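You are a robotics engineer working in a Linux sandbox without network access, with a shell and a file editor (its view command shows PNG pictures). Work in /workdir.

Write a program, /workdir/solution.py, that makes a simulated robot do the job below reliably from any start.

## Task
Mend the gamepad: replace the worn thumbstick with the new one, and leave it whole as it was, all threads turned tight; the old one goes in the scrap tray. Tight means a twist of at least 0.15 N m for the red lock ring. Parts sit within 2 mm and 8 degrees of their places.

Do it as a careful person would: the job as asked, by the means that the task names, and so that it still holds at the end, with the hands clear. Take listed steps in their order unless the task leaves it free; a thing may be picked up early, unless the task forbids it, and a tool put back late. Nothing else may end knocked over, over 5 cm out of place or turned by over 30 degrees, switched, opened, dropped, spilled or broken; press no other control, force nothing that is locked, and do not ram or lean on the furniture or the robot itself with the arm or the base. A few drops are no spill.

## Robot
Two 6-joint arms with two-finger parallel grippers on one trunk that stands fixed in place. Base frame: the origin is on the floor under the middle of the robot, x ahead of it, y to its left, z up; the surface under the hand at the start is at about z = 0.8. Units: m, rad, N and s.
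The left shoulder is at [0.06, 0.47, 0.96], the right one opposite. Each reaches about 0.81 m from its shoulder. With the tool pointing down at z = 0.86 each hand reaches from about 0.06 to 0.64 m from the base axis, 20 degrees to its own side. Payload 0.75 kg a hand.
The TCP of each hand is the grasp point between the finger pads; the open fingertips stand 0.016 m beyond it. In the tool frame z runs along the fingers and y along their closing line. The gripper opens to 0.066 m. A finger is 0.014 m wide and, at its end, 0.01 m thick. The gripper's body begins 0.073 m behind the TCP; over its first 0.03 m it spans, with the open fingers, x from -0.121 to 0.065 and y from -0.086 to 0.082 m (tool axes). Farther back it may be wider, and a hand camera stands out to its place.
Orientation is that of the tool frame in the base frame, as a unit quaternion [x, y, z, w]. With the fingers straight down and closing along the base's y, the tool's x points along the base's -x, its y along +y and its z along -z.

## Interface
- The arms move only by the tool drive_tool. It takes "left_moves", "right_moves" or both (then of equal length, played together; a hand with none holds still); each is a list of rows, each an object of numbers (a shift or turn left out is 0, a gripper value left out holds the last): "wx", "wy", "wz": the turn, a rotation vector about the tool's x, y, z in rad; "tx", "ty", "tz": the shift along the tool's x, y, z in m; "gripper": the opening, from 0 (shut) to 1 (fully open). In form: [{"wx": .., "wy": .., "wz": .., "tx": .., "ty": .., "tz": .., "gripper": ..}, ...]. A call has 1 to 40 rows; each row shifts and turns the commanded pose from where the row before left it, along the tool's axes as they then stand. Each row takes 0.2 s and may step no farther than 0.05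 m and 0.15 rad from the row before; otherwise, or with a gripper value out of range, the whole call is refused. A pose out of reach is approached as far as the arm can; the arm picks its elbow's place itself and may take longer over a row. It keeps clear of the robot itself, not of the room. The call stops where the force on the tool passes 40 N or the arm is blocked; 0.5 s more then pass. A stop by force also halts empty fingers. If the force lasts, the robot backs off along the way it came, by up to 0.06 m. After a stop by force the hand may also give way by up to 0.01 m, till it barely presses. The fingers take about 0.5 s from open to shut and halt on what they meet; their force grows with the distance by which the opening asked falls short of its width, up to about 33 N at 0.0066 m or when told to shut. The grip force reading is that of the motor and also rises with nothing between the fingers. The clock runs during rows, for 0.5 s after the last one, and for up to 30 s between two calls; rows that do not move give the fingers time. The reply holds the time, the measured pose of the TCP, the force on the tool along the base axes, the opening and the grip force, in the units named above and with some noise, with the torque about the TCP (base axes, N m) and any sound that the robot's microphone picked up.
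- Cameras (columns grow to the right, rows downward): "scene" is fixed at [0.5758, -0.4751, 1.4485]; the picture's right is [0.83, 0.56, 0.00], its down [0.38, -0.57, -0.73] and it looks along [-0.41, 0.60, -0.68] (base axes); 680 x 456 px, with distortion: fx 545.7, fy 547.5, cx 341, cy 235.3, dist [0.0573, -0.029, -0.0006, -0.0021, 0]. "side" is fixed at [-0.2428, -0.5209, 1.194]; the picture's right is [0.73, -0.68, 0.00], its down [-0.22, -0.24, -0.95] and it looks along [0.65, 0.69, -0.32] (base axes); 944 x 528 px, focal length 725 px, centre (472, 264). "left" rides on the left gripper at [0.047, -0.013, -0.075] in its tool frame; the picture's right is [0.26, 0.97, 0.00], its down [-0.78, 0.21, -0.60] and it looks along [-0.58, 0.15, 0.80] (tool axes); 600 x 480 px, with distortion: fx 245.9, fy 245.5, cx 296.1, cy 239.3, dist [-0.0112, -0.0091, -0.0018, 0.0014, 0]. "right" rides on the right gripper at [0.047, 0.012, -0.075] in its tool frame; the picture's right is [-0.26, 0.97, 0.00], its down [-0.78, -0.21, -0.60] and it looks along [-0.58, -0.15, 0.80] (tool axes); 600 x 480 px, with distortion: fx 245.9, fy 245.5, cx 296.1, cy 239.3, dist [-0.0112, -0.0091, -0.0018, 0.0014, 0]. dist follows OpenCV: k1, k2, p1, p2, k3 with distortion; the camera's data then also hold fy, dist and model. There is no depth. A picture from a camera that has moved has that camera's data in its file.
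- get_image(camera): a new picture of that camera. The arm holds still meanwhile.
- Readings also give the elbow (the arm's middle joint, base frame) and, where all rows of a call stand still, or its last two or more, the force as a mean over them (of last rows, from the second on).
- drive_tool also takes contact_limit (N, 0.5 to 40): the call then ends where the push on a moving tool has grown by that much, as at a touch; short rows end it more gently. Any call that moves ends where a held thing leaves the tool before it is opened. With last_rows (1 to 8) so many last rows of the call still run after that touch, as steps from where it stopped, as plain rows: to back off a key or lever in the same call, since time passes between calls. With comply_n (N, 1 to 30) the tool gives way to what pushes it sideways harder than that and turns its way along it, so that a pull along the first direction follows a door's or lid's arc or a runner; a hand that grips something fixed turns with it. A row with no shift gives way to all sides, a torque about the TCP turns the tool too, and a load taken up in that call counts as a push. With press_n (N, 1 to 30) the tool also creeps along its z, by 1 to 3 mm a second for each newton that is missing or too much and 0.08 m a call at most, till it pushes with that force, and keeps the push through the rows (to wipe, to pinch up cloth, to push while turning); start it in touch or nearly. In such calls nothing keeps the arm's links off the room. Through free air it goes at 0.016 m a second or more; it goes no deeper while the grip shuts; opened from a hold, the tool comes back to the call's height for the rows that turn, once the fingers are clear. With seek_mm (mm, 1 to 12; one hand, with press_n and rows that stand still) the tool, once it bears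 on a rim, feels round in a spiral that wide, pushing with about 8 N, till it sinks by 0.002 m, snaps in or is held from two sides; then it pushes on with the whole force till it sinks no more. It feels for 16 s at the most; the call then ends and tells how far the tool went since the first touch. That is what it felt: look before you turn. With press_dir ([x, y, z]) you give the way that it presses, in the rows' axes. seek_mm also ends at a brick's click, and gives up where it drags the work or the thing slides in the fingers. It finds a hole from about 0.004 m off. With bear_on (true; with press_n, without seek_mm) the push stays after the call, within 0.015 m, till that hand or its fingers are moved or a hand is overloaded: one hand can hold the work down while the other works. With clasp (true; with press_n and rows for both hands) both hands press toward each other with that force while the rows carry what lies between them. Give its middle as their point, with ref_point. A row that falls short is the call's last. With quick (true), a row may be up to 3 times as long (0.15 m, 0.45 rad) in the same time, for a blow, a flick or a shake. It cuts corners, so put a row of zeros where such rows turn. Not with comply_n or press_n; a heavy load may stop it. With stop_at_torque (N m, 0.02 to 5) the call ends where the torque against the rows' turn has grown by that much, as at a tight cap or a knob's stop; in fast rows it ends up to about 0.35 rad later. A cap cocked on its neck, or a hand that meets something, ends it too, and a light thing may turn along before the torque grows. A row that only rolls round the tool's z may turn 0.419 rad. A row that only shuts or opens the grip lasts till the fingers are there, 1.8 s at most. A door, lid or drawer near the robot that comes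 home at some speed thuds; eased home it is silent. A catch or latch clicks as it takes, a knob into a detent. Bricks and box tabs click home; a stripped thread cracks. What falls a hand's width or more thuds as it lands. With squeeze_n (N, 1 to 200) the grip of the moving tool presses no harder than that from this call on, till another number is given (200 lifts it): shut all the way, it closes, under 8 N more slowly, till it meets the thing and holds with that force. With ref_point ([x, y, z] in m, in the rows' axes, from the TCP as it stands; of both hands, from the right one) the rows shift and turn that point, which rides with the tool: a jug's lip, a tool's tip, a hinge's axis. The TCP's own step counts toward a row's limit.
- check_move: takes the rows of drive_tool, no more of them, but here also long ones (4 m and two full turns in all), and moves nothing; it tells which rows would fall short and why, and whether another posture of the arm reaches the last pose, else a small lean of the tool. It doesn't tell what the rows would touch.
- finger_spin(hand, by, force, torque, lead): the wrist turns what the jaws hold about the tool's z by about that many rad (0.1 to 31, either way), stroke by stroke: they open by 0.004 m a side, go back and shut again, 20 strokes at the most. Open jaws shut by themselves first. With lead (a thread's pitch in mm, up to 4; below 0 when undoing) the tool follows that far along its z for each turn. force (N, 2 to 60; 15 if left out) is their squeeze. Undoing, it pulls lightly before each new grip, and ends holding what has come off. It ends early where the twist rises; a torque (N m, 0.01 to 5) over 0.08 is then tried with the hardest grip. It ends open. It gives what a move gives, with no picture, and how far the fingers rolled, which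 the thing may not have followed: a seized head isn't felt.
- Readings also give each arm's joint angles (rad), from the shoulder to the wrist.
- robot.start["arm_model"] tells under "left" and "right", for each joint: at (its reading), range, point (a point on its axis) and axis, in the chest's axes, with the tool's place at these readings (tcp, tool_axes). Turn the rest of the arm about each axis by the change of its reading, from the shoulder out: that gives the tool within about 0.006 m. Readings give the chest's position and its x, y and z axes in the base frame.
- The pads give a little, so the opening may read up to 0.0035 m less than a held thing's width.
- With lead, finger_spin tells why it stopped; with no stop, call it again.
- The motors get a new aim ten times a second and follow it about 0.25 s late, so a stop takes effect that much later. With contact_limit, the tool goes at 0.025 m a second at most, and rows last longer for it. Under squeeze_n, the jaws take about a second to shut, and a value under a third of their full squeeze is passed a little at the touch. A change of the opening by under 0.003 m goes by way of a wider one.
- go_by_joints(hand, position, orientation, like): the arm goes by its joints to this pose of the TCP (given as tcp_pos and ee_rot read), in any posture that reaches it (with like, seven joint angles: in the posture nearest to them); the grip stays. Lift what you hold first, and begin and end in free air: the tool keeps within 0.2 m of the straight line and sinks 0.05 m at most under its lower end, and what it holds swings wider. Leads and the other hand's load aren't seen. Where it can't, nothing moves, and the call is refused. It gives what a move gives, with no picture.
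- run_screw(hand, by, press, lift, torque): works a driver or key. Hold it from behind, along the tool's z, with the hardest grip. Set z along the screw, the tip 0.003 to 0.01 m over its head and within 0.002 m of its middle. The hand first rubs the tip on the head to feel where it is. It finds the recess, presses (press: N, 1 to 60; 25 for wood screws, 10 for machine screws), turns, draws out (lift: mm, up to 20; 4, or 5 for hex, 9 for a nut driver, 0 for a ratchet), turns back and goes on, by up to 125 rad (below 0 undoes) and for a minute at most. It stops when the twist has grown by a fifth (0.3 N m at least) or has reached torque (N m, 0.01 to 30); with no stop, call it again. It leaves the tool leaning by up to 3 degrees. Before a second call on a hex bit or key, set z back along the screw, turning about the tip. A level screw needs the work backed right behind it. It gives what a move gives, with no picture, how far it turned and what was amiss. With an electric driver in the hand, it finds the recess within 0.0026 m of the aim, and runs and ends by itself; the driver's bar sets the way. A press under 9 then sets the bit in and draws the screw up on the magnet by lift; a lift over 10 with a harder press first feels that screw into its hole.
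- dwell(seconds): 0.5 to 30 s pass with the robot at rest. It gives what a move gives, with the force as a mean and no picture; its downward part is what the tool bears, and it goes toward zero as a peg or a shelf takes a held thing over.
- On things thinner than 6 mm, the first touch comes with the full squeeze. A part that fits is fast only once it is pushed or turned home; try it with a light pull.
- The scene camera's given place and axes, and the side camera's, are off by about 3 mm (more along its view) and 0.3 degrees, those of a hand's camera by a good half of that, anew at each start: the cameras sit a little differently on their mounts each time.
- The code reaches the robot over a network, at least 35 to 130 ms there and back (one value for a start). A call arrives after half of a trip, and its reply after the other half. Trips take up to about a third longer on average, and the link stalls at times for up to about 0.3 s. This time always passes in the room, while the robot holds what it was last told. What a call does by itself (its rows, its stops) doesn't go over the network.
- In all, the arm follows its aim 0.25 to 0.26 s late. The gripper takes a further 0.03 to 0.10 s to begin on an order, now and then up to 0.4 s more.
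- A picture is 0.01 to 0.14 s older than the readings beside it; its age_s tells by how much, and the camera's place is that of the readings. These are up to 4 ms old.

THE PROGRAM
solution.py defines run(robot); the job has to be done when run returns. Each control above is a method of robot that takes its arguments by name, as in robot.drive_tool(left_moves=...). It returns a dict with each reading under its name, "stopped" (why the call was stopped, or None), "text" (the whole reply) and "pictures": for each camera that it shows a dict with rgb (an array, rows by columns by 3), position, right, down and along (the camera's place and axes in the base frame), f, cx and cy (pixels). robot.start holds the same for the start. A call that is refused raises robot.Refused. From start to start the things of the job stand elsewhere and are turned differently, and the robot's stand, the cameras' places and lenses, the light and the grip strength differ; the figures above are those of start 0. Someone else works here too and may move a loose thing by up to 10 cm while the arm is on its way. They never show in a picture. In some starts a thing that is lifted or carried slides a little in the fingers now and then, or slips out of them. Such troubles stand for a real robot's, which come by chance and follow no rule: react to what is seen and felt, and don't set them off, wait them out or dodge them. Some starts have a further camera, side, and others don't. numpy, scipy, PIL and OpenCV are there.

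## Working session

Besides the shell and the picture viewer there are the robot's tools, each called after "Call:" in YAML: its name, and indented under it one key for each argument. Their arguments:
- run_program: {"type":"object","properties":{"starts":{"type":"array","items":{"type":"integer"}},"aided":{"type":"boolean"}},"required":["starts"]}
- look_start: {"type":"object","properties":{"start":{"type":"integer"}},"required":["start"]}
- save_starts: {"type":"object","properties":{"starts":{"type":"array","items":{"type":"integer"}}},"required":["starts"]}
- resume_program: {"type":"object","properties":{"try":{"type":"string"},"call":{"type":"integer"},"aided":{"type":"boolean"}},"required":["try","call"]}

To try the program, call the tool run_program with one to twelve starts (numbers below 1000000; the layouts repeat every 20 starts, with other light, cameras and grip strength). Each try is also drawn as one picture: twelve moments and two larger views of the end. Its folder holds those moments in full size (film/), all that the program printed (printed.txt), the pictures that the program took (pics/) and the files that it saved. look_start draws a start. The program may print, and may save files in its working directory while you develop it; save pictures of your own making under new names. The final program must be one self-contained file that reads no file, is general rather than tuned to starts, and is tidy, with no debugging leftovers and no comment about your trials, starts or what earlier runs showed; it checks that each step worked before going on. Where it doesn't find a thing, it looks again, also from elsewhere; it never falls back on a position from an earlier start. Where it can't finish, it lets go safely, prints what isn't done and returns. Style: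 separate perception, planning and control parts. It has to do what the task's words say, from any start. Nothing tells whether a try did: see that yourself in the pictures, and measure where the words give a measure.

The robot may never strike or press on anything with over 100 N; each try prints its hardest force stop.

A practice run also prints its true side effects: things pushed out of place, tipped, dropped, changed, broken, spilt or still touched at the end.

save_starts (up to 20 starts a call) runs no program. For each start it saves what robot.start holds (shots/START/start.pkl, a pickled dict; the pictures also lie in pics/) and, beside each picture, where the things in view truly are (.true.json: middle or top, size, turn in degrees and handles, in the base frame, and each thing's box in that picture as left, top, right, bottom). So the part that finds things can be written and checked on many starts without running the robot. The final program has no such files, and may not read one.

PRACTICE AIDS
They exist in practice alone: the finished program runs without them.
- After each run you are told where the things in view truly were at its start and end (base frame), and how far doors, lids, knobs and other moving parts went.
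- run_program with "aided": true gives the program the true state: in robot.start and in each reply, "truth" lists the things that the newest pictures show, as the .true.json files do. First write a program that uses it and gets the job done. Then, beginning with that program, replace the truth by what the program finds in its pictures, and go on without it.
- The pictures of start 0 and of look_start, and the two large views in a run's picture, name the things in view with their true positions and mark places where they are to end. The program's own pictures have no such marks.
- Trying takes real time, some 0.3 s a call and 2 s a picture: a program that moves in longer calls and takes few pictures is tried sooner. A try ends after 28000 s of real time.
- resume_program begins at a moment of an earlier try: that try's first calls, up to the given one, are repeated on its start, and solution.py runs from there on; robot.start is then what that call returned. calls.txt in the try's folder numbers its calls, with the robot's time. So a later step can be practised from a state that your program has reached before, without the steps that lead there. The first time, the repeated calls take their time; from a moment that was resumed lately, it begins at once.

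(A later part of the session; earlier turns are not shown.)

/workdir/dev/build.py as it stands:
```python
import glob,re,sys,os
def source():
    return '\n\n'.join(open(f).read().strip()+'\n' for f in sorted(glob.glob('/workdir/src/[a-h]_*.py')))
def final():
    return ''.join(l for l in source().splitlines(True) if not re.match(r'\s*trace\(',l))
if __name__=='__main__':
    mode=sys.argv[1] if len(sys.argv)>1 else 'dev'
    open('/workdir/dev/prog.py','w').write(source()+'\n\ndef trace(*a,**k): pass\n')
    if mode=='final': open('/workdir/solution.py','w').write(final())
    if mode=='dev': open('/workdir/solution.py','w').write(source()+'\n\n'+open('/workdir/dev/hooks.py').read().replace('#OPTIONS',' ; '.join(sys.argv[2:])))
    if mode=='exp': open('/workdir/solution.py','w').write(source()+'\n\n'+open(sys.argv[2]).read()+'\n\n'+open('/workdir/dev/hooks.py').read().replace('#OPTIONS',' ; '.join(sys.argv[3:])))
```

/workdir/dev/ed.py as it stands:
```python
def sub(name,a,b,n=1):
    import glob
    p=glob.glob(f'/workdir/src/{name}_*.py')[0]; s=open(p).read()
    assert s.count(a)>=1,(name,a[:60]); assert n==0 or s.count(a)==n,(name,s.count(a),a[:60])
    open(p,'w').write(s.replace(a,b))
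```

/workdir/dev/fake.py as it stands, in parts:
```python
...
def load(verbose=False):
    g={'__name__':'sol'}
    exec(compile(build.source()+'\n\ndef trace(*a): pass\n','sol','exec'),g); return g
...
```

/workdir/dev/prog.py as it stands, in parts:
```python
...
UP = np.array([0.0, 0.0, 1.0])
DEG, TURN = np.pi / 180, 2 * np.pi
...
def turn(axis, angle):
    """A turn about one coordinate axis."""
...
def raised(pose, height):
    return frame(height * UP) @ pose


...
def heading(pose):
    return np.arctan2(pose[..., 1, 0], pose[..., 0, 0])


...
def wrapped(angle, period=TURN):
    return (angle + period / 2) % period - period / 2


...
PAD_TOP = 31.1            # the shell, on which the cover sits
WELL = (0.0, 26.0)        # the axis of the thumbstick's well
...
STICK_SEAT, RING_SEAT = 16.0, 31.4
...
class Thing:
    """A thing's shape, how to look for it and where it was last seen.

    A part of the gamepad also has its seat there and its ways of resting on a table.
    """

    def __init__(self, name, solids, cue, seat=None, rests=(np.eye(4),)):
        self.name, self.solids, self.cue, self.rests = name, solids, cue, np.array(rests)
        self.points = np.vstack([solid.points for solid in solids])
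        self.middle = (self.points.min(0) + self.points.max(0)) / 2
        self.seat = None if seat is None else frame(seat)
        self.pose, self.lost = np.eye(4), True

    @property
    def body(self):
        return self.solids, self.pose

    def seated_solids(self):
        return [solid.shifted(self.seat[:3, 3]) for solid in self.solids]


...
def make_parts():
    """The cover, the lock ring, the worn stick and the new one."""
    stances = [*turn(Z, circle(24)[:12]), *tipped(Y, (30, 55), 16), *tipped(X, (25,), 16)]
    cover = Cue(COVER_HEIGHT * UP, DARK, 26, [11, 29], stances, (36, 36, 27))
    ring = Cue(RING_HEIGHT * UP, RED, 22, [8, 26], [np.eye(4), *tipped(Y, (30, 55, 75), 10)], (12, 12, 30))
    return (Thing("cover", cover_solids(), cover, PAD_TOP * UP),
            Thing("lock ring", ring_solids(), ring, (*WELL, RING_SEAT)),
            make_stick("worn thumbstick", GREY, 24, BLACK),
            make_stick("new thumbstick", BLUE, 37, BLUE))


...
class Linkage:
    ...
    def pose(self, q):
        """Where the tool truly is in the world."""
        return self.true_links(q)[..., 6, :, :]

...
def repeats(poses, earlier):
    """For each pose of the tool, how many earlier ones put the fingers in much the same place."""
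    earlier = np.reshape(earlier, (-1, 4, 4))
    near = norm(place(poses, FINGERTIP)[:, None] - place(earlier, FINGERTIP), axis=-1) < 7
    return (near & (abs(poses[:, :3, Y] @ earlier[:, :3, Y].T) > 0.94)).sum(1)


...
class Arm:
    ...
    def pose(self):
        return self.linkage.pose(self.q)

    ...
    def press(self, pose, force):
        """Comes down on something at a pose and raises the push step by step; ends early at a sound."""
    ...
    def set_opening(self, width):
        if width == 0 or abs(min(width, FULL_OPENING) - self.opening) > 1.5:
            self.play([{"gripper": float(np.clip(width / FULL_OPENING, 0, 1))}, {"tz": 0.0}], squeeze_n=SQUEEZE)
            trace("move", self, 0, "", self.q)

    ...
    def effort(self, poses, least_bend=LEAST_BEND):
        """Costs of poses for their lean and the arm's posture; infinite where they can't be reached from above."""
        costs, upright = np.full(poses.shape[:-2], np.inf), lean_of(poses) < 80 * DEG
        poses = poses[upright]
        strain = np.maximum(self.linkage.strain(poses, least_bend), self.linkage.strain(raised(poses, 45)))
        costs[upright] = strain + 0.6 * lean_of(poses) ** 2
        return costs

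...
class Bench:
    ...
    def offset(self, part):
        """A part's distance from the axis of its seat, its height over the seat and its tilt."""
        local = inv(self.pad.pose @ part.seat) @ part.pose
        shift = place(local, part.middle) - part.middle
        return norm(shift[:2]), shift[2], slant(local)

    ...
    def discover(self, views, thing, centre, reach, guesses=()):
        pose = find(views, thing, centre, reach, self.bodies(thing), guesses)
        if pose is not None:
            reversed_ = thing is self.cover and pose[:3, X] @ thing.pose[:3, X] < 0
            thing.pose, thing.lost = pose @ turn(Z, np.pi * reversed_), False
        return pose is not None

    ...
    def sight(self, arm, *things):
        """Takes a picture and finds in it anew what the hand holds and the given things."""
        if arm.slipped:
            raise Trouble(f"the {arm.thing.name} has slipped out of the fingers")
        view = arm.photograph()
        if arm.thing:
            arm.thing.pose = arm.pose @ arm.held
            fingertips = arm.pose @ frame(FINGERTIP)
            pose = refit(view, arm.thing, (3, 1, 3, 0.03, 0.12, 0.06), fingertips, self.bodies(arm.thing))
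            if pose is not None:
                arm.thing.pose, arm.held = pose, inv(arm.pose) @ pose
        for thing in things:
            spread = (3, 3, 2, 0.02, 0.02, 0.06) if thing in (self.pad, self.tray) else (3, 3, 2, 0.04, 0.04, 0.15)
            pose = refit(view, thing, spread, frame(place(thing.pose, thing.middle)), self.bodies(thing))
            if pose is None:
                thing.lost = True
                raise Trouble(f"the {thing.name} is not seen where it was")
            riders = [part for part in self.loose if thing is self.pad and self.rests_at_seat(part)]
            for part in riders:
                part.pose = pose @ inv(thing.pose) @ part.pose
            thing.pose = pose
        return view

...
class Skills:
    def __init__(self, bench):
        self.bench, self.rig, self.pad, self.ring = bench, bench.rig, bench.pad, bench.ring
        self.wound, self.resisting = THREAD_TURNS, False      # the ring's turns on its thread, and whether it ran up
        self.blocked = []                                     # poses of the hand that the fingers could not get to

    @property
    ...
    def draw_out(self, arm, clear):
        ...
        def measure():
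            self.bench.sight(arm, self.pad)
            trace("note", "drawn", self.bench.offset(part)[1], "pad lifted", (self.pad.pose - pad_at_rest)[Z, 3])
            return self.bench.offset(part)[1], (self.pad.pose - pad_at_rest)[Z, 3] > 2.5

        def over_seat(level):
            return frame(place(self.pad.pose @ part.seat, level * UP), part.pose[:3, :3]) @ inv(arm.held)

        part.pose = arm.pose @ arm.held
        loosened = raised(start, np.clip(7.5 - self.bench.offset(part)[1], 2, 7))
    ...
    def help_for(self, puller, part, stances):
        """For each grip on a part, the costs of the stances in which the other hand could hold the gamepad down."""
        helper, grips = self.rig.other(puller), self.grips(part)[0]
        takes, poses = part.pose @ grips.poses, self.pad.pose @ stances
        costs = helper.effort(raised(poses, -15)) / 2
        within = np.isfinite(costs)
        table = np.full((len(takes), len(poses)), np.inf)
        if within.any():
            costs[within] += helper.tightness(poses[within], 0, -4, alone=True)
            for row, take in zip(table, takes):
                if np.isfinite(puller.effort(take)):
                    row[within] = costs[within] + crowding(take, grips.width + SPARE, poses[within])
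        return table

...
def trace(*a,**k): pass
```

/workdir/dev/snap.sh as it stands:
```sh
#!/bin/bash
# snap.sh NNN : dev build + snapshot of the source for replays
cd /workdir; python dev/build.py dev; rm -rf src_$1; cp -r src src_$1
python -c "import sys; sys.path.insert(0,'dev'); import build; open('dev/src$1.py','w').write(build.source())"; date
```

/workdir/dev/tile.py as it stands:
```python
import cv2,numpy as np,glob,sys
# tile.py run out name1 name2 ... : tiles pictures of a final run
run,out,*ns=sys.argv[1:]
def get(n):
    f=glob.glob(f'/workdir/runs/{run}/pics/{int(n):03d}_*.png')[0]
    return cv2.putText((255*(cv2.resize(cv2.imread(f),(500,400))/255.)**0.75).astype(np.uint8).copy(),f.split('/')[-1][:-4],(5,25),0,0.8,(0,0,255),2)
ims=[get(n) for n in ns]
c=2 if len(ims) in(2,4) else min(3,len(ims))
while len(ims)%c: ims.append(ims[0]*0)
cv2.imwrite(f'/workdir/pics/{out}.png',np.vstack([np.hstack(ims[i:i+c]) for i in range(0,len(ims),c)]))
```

View /workdir/pics/a.png

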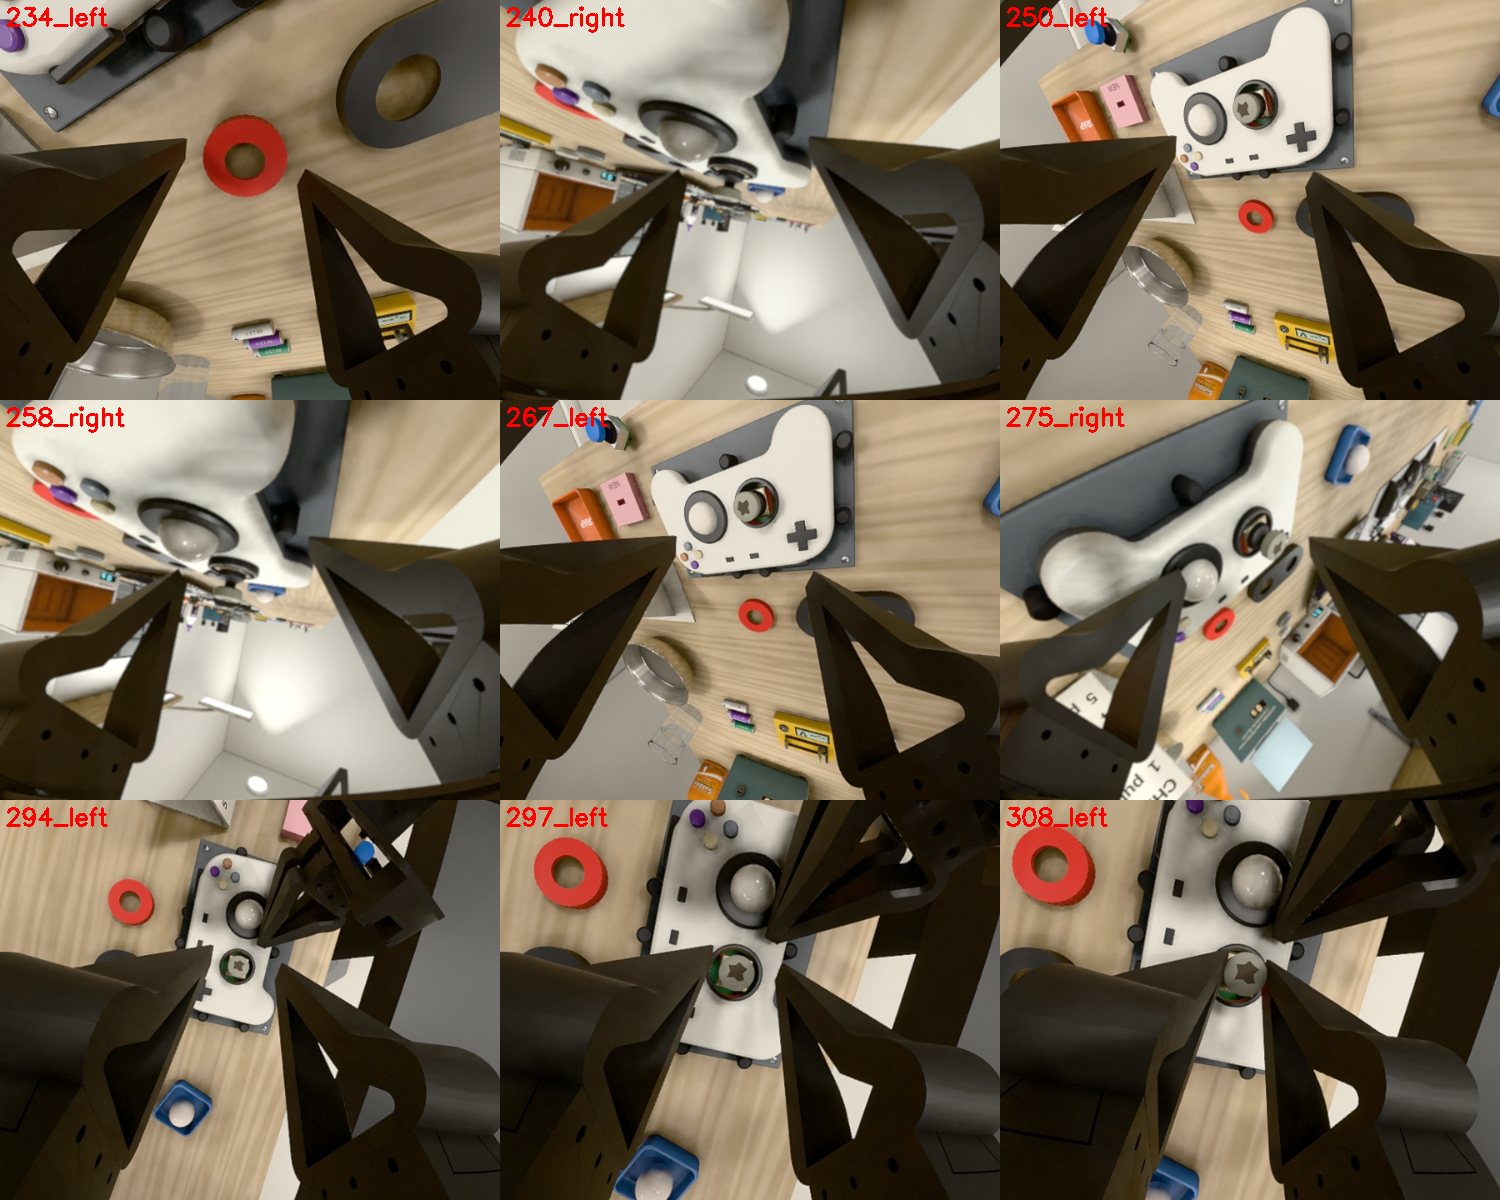

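```bash
cd /workdir; ls runs/046_start249/pics | grep png | sed -n 30,70p | tr '\n' ' '; echo; ls runs/046_start246/pics | grep png | sed -n 18,50p | tr '\n' ' '; python - <<'E'
import glob,pickle,numpy as np
R=[]
for d in sorted(glob.glob('/workdir/runs/04[0-5]_start*')):
    try: T=[l.split() for l in open(d+'/trace.txt')]; L=pickle.load(open(d+'/log.pkl','rb'))
    except Exception: continue
    c=[t['centre'] for t in L[0][2].get('truth',[]) if t['name']=='black oval cover']
    if not c: continue
    for i,l in enumerate(T):
        if len(l)>1 and l[1]=='hold':
            m=next((x for x in T[i:i+12] if len(x)>2 and x[1]=='fit'),None)
            if not m: continue
            p=list(L[int(m[0])][2]['pictures'].values())[0]; v=np.array(p['position'])-c[0]
            R.append((np.degrees(np.arcsin(v[2]/np.linalg.norm(v))),float(m[3]),int(m[4]),np.linalg.norm(v)*1e3))
R=np.array(R)
for a,b in ((0,20),(20,30),(30,40),(40,50),(50,60),(60,90)):
    S=R[(R[:,0]>=a)&(R[:,0]<b)]
    if len(S): print(a,b,len(S),'q',np.percentile(S[:,1],[0,10,50]).round(2),'n',np.median(S[:,2]),'dist',np.median(S[:,3]).round())
E
```

```text
181_left.png 189_left.png 202_left.png 210_left.png 217_left.png 232_left.png 234_left.png 236_left.png 238_left.png 254_left.png 258_left.png 263_left.png 280_right.png 283_right.png 293_right.png 295_right.png 313_left.png 319_right.png 321_right.png 325_left.png 327_left.png 329_left.png 334_left.png 336_left.png 350_left.png 353_left.png 355_left.png 364_left.png 370_right.png 375_left.png 377_left.png 391_left.png 393_left.png 399_left.png 403_left.png 413_left.png 417_left.png 420_left.png 434_left.png 436_left.png 438_left.png 
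095_left.png 097_left.png 100_left.png 112_left.png 116_left.png 124_left.png 126_left.png 143_left.png 151_left.png 161_left.png 173_left.png 181_left.png 192_left.png 202_left.png 211_left.png 221_left.png 232_left.png 239_left.png 241_left.png 262_left.png 267_left.png 287_left.png 293_left.png 305_left.png 307_left.png 309_left.png 311_left.png 329_left.png 333_left.png 338_left.png 358_right.png 362_right.png 372_right.png 0 20 48 q [0.47 0.73 0.83] n 343.0 dist 174.0
20 30 11 q [0.71 0.75 0.84] n 342.0 dist 176.0
30 40 28 q [0.82 0.86 0.9 ] n 422.5 dist 177.0
40 50 24 q [0.64 0.89 0.91] n 425.0 dist 175.0
50 60 3 q [0.85 0.86 0.91] n 610.0 dist 144.0
60 90 3 q [0.9  0.9  0.92] n 456.0 dist 147.0
```

```bash
cd /workdir; python dev/tile.py 046_start249 a 263 280 283 293 295 313 319 321 325 334 350 364; python dev/tile.py 046_start246 b 095 097 100 112 116 124 126 143 151
```

```text
(no output)
```

View /workdir/pics/a.png

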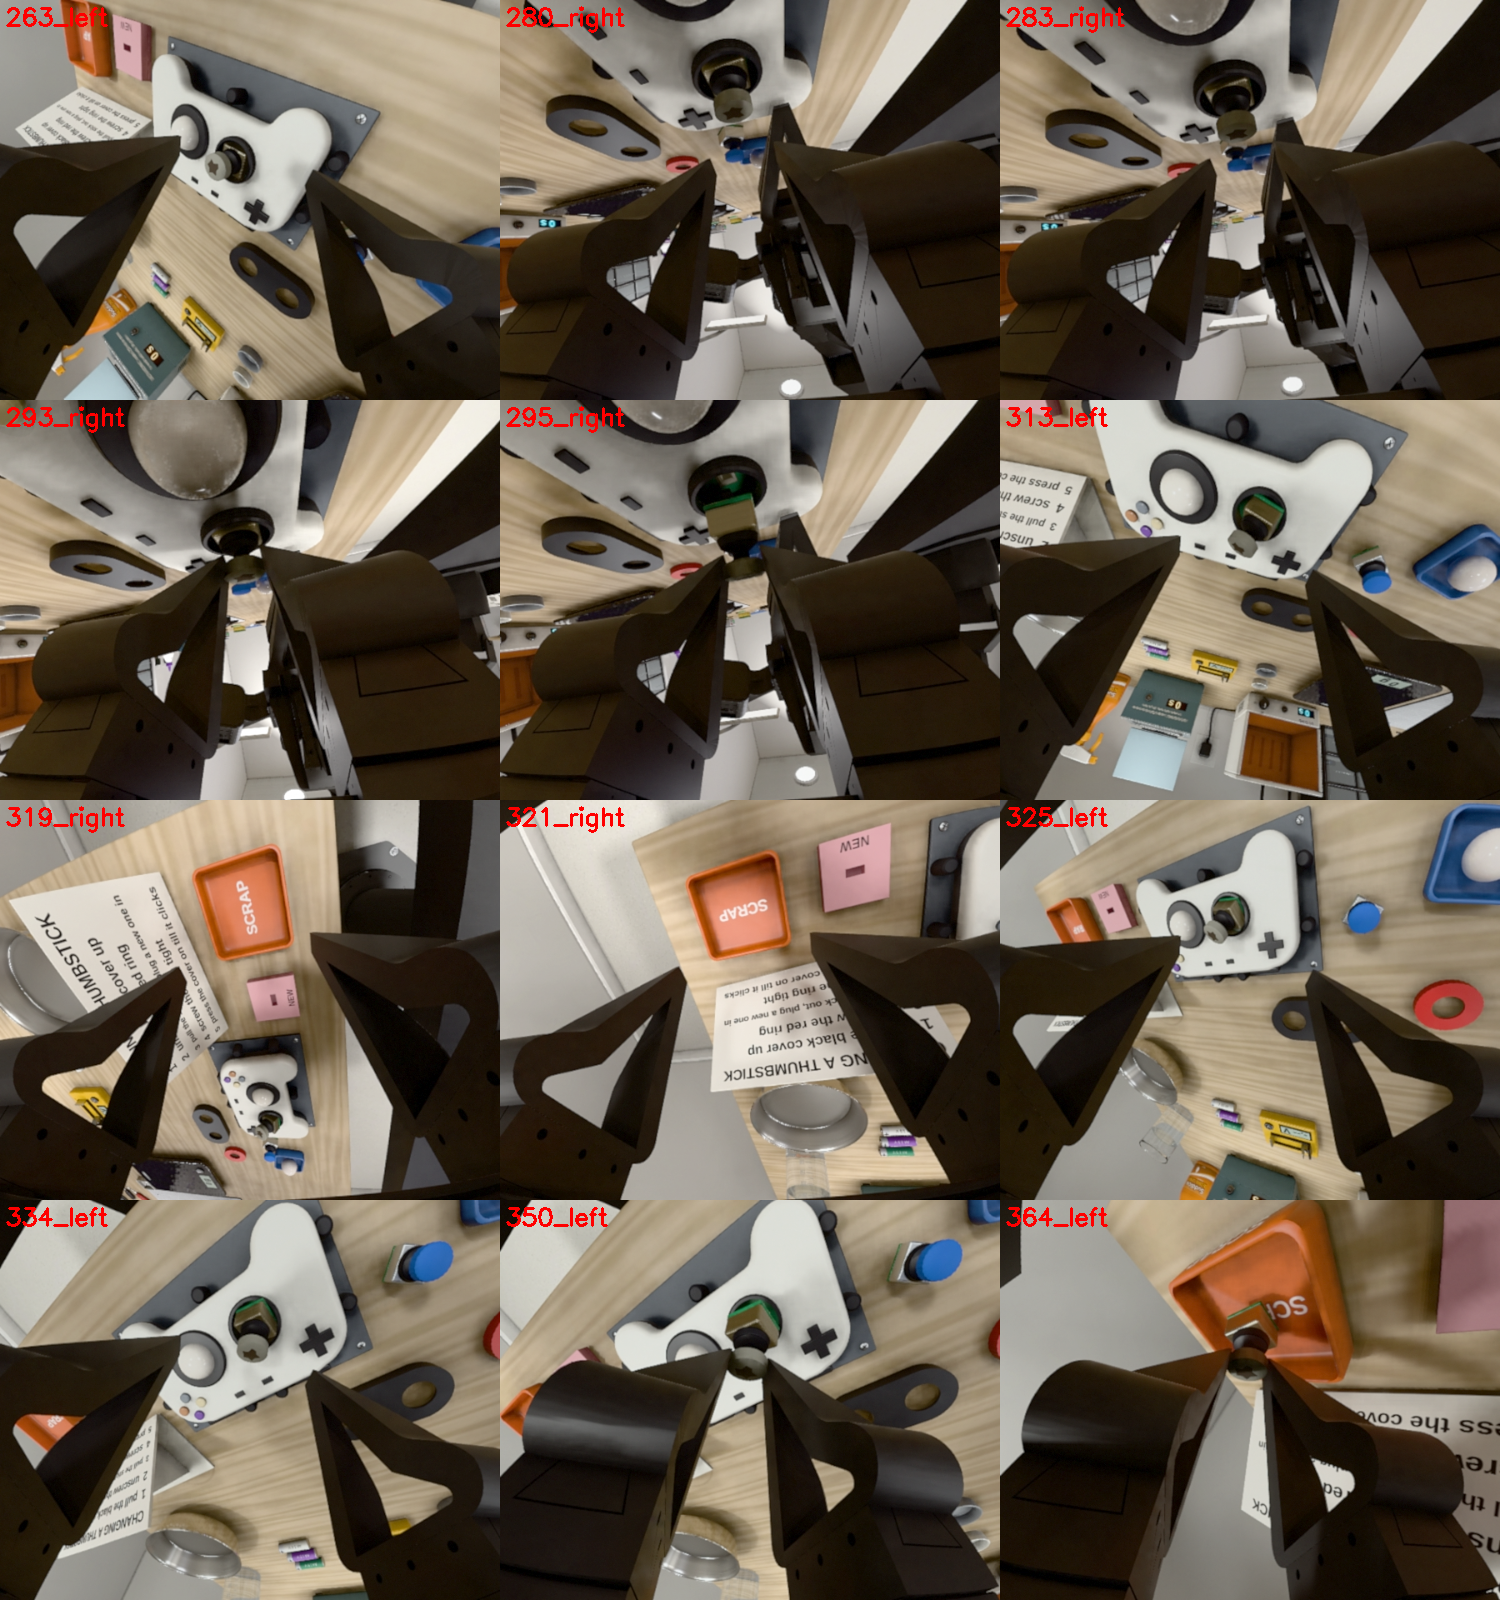

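```bash
cd /workdir; python - <<'E'
import glob,numpy as np
R={}
for f in sorted(glob.glob('runs/03[6-9]_start*/trace.txt')+glob.glob('runs/04[0-5]_start*/trace.txt')):
    for l in map(str.split,open(f)):
        if len(l)>1 and l[1]=='=====': st=l[2]
        if len(l)>5 and l[1]=='drawn':
            R.setdefault((st,float(l[2])>5.5),[]).append(float(l[5]))
            if float(l[5])>2: print(f.split('/')[1],st,l[0],l[2],l[5])
for k,v in R.items(): print(k,len(v),np.percentile(v,[0,5,50,95,100]).round(1))
E
```

```text
037_start133 remove_ring 199 9.23 2.34
040_start169 remove_ring 175 12.84 2.16
040_start169 scrap_worn_stick 246 3.98 4.64
041_start207 remove_ring 179 9.03 2.85
041_start207 remove_ring 192 13.14 2.15
044_start227 scrap_worn_stick 242 31.25 2.49
044_start229 scrap_worn_stick 267 5.16 2.22
044_start230 remove_ring 166 10.19 2.41
('remove_cover', True) 163 [-2.  -0.4 -0.1  0.2  0.4]
('remove_ring', True) 157 [-0.7 -0.4 -0.   1.8  2.8]
('scrap_worn_stick', False) 69 [-1.  -0.3  0.3  1.2  4.6]
('scrap_worn_stick', True) 113 [-6.1 -3.1 -0.2  0.7  2.5]
('remove_cover', False) 17 [-0.7 -0.4 -0.   0.2  0.2]
('remove_ring', False) 1 [-0.2 -0.2 -0.2 -0.2 -0.2]
```

View /workdir/pics/b.png

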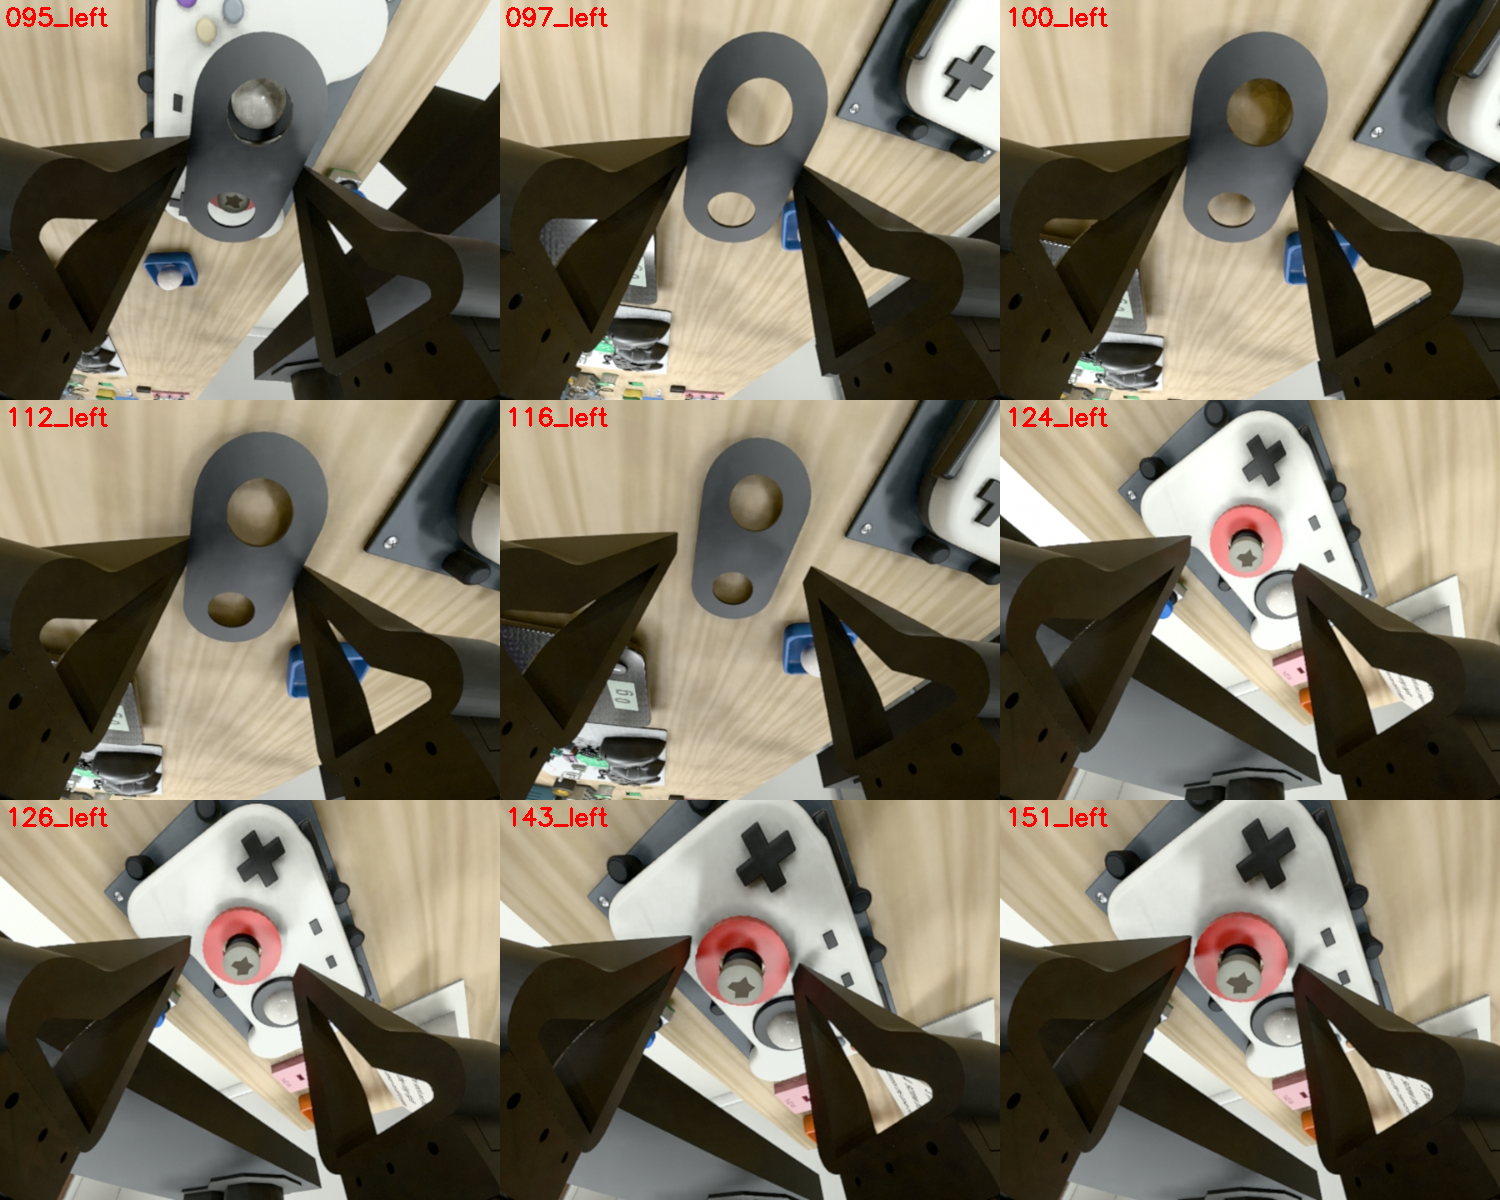

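```bash
cd /workdir; python dev/tile.py 046_start246 b 221 232 239 241 262 267 287 293 305; sed -n 222,290p runs/046_start246/calls.txt | awk '{printf "%s:%s%s ",$1,$2,($4=="get_image"?"*":"")}'
```

```text
222:326.2 223:327.8 224:328.6 225:329.4 226:330.6 227:331.8 228:333.6 229:333.6* 230:335.3 231:336.5 232:337.7 233:337.8* 234:339.3 235:340.0 236:340.8 237:341.6 238:342.4 239:343.6 240:344.8 241:346.0 242:347.2 243:348.5 244:349.7 245:350.9 246:352.1 247:355.3 248:356.1 249:357.3 250:358.0 251:361.6 252:361.7* 253:364.2 254:365.4 255:366.6 256:369.6 257:370.4 258:370.5* 259:372.5 260:373.7 261:374.5 262:375.3 263:376.1 264:376.9 265:377.7 266:378.5 267:379.2 268:380.0 269:380.1* 270:382.2 271:385.8* 272:389.5 273:389.6* 274:392.0 275:392.1* 276:393.0 277:393.8 278:394.6 279:395.4 280:396.2 281:396.9 282:397.7 283:398.5 284:399.3 285:400.1 286:400.9 287:401.7 288:402.4 289:403.2 290:404.0 
```

View /workdir/pics/b.png

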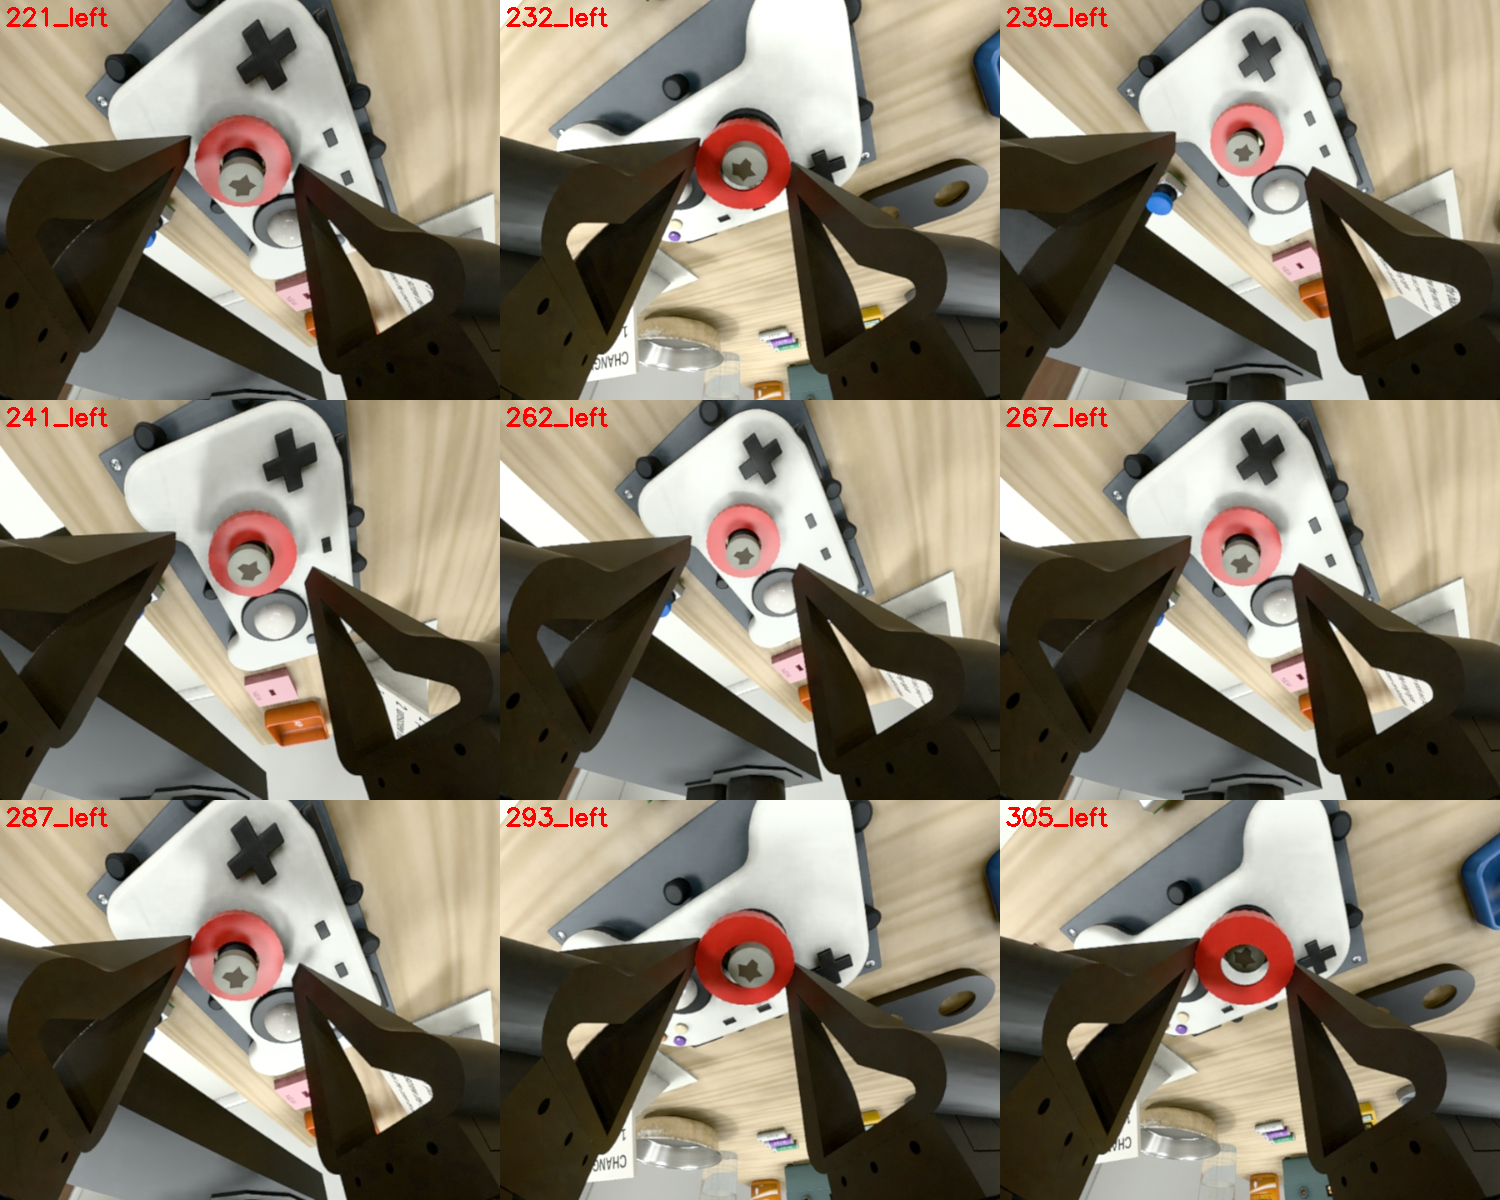

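```bash
cd /workdir/dev; python - <<'E'
from ed import sub
sub('g','''            return self.bench.offset(part)[1], (self.pad.pose - pad_at_rest)[Z, 3] > 2.5
''','''            drawn, lifted = self.bench.offset(part)[1], (self.pad.pose - pad_at_rest)[Z, 3]
            return drawn, lifted > 2.5 + max(0, drawn) / 3
''')
sub('g','''        self.bench.sight(arm, self.pad)
        arm.set_opening(0)
        arm.press(self.pad.pose @ stance, 12)
''','''        try:
            self.bench.sight(arm, self.pad)
        except Trouble:
            self.shunned.append(self.pad.pose @ stance)
            raise
        arm.set_opening(0)
        arm.press(self.pad.pose @ stance, 12)
''')
sub('g','''        costs = helper.effort(raised(poses, -15)) / 2
''','''        costs = helper.effort(raised(poses, -15)) / 2 + 5 * repeats(poses, self.shunned)
''')
sub('g','''        self.blocked = []                                     # poses of the hand that the fingers could not get to
''','''        self.shunned = []                                     # poses of a hand that were blocked or gave no view
''')
sub('g','self.blocked','self.shunned',0)
sub('b','''    A part of the gamepad also has its seat there and its ways of resting on a table.
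    """

    def __init__(self, name, solids, cue, seat=None, rests=(np.eye(4),)):
        self.name, self.solids, self.cue, self.rests = name, solids, cue, np.array(rests)
''','''    A part of the gamepad also has its seat there and its ways of resting on a table. The period
    is the turn about its z after which it looks the same.
    """

    def __init__(self, name, solids, cue, seat=None, rests=(np.eye(4),), period=TURN):
        self.name, self.solids, self.cue, self.rests, self.period = name, solids, cue, np.array(rests), period
''')
sub('b','''    def seated_solids(self):
''','''    def seen_at(self, pose):
        """Takes on a pose found in a picture, turned as little as its looks allow."""
        spin = heading(inv(self.pose) @ pose)
        self.pose, self.lost = pose @ turn(Z, wrapped(spin, self.period) - spin), False

    def seated_solids(self):
''')
sub('b','''cover, PAD_TOP * UP),''','''cover, PAD_TOP * UP, period=np.pi),''')
sub('b','''ring, (*WELL, RING_SEAT)),''','''ring, (*WELL, RING_SEAT), period=DEG),''')
sub('f','''            reversed_ = thing is self.cover and pose[:3, X] @ thing.pose[:3, X] < 0
            thing.pose, thing.lost = pose @ turn(Z, np.pi * reversed_), False
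''','''            thing.seen_at(pose)
''')
sub('f','''            thing.pose = pose
        return view''','''            thing.seen_at(pose)
        return view''')
E
grep -n "\.lost" ../src/*.py | cut -c1-150; python lint.py 120
```

```text
../src/b_shapes.py:169:        self.pose, self.lost = np.eye(4), True
../src/b_shapes.py:178:        self.pose, self.lost = pose @ turn(Z, wrapped(spin, self.period) - spin), False
../src/f_bench.py:24:        known = [self.pad] + [thing for thing in self.loose if not thing.lost]
../src/f_bench.py:29:        bodies = [thing.body for thing in self.loose if not (thing.lost or thing is without or self.rig.holder(thing))]
../src/f_bench.py:43:            part.pose, part.lost = self.pad.pose @ part.seat, False
../src/f_bench.py:61:        return part.seat is not None and not part.lost and not self.rig.holder(part) and self.is_at_seat(part)
../src/f_bench.py:85:                view.pose, pad.lost = base @ view.pose, False
../src/f_bench.py:114:            plugged = thing is self.block and not stick.lost and slant(stick.pose) < 0.1 and stick.pose[Z, 3] > 2
../src/f_bench.py:116:            if thing.lost:
../src/f_bench.py:118:        return not any(thing.lost for thing in self.loose)
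../src/f_bench.py:129:            if thing.lost:
../src/f_bench.py:132:        room.chart(bare_table(views, room.floor), self.bodies(), room.TALL if self.card.lost else room.SHORT)
../src/f_bench.py:194:                thing.lost = True
../src/h_job.py:44:        if not worn.lost:
../src/h_job.py:52:            worn.lost = True
../src/h_job.py:98:                thing.pose, thing.lost = arm.pose @ arm.held, arm.slipped
../src/h_job.py:99:            if not thing or thing.lost or self.bench.is_at_seat(thing):
../src/h_job.py:105:            if thing.lost and thing not in self.bench.mounted:
2083 lines; over 120: 0 over 130: 0
```

```bash
cd /workdir/dev; ./snap.sh 047; python build.py lib; OMP_NUM_THREADS=1 timeout 45 python fake3.py 1 2>&1 | head -1
```

```text
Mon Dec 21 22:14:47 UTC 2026
144 cover:l2.8/0 worn:r2.4/30 new:l0.7/15 lock:l0.1/0 cover:l0.5/0 33
```

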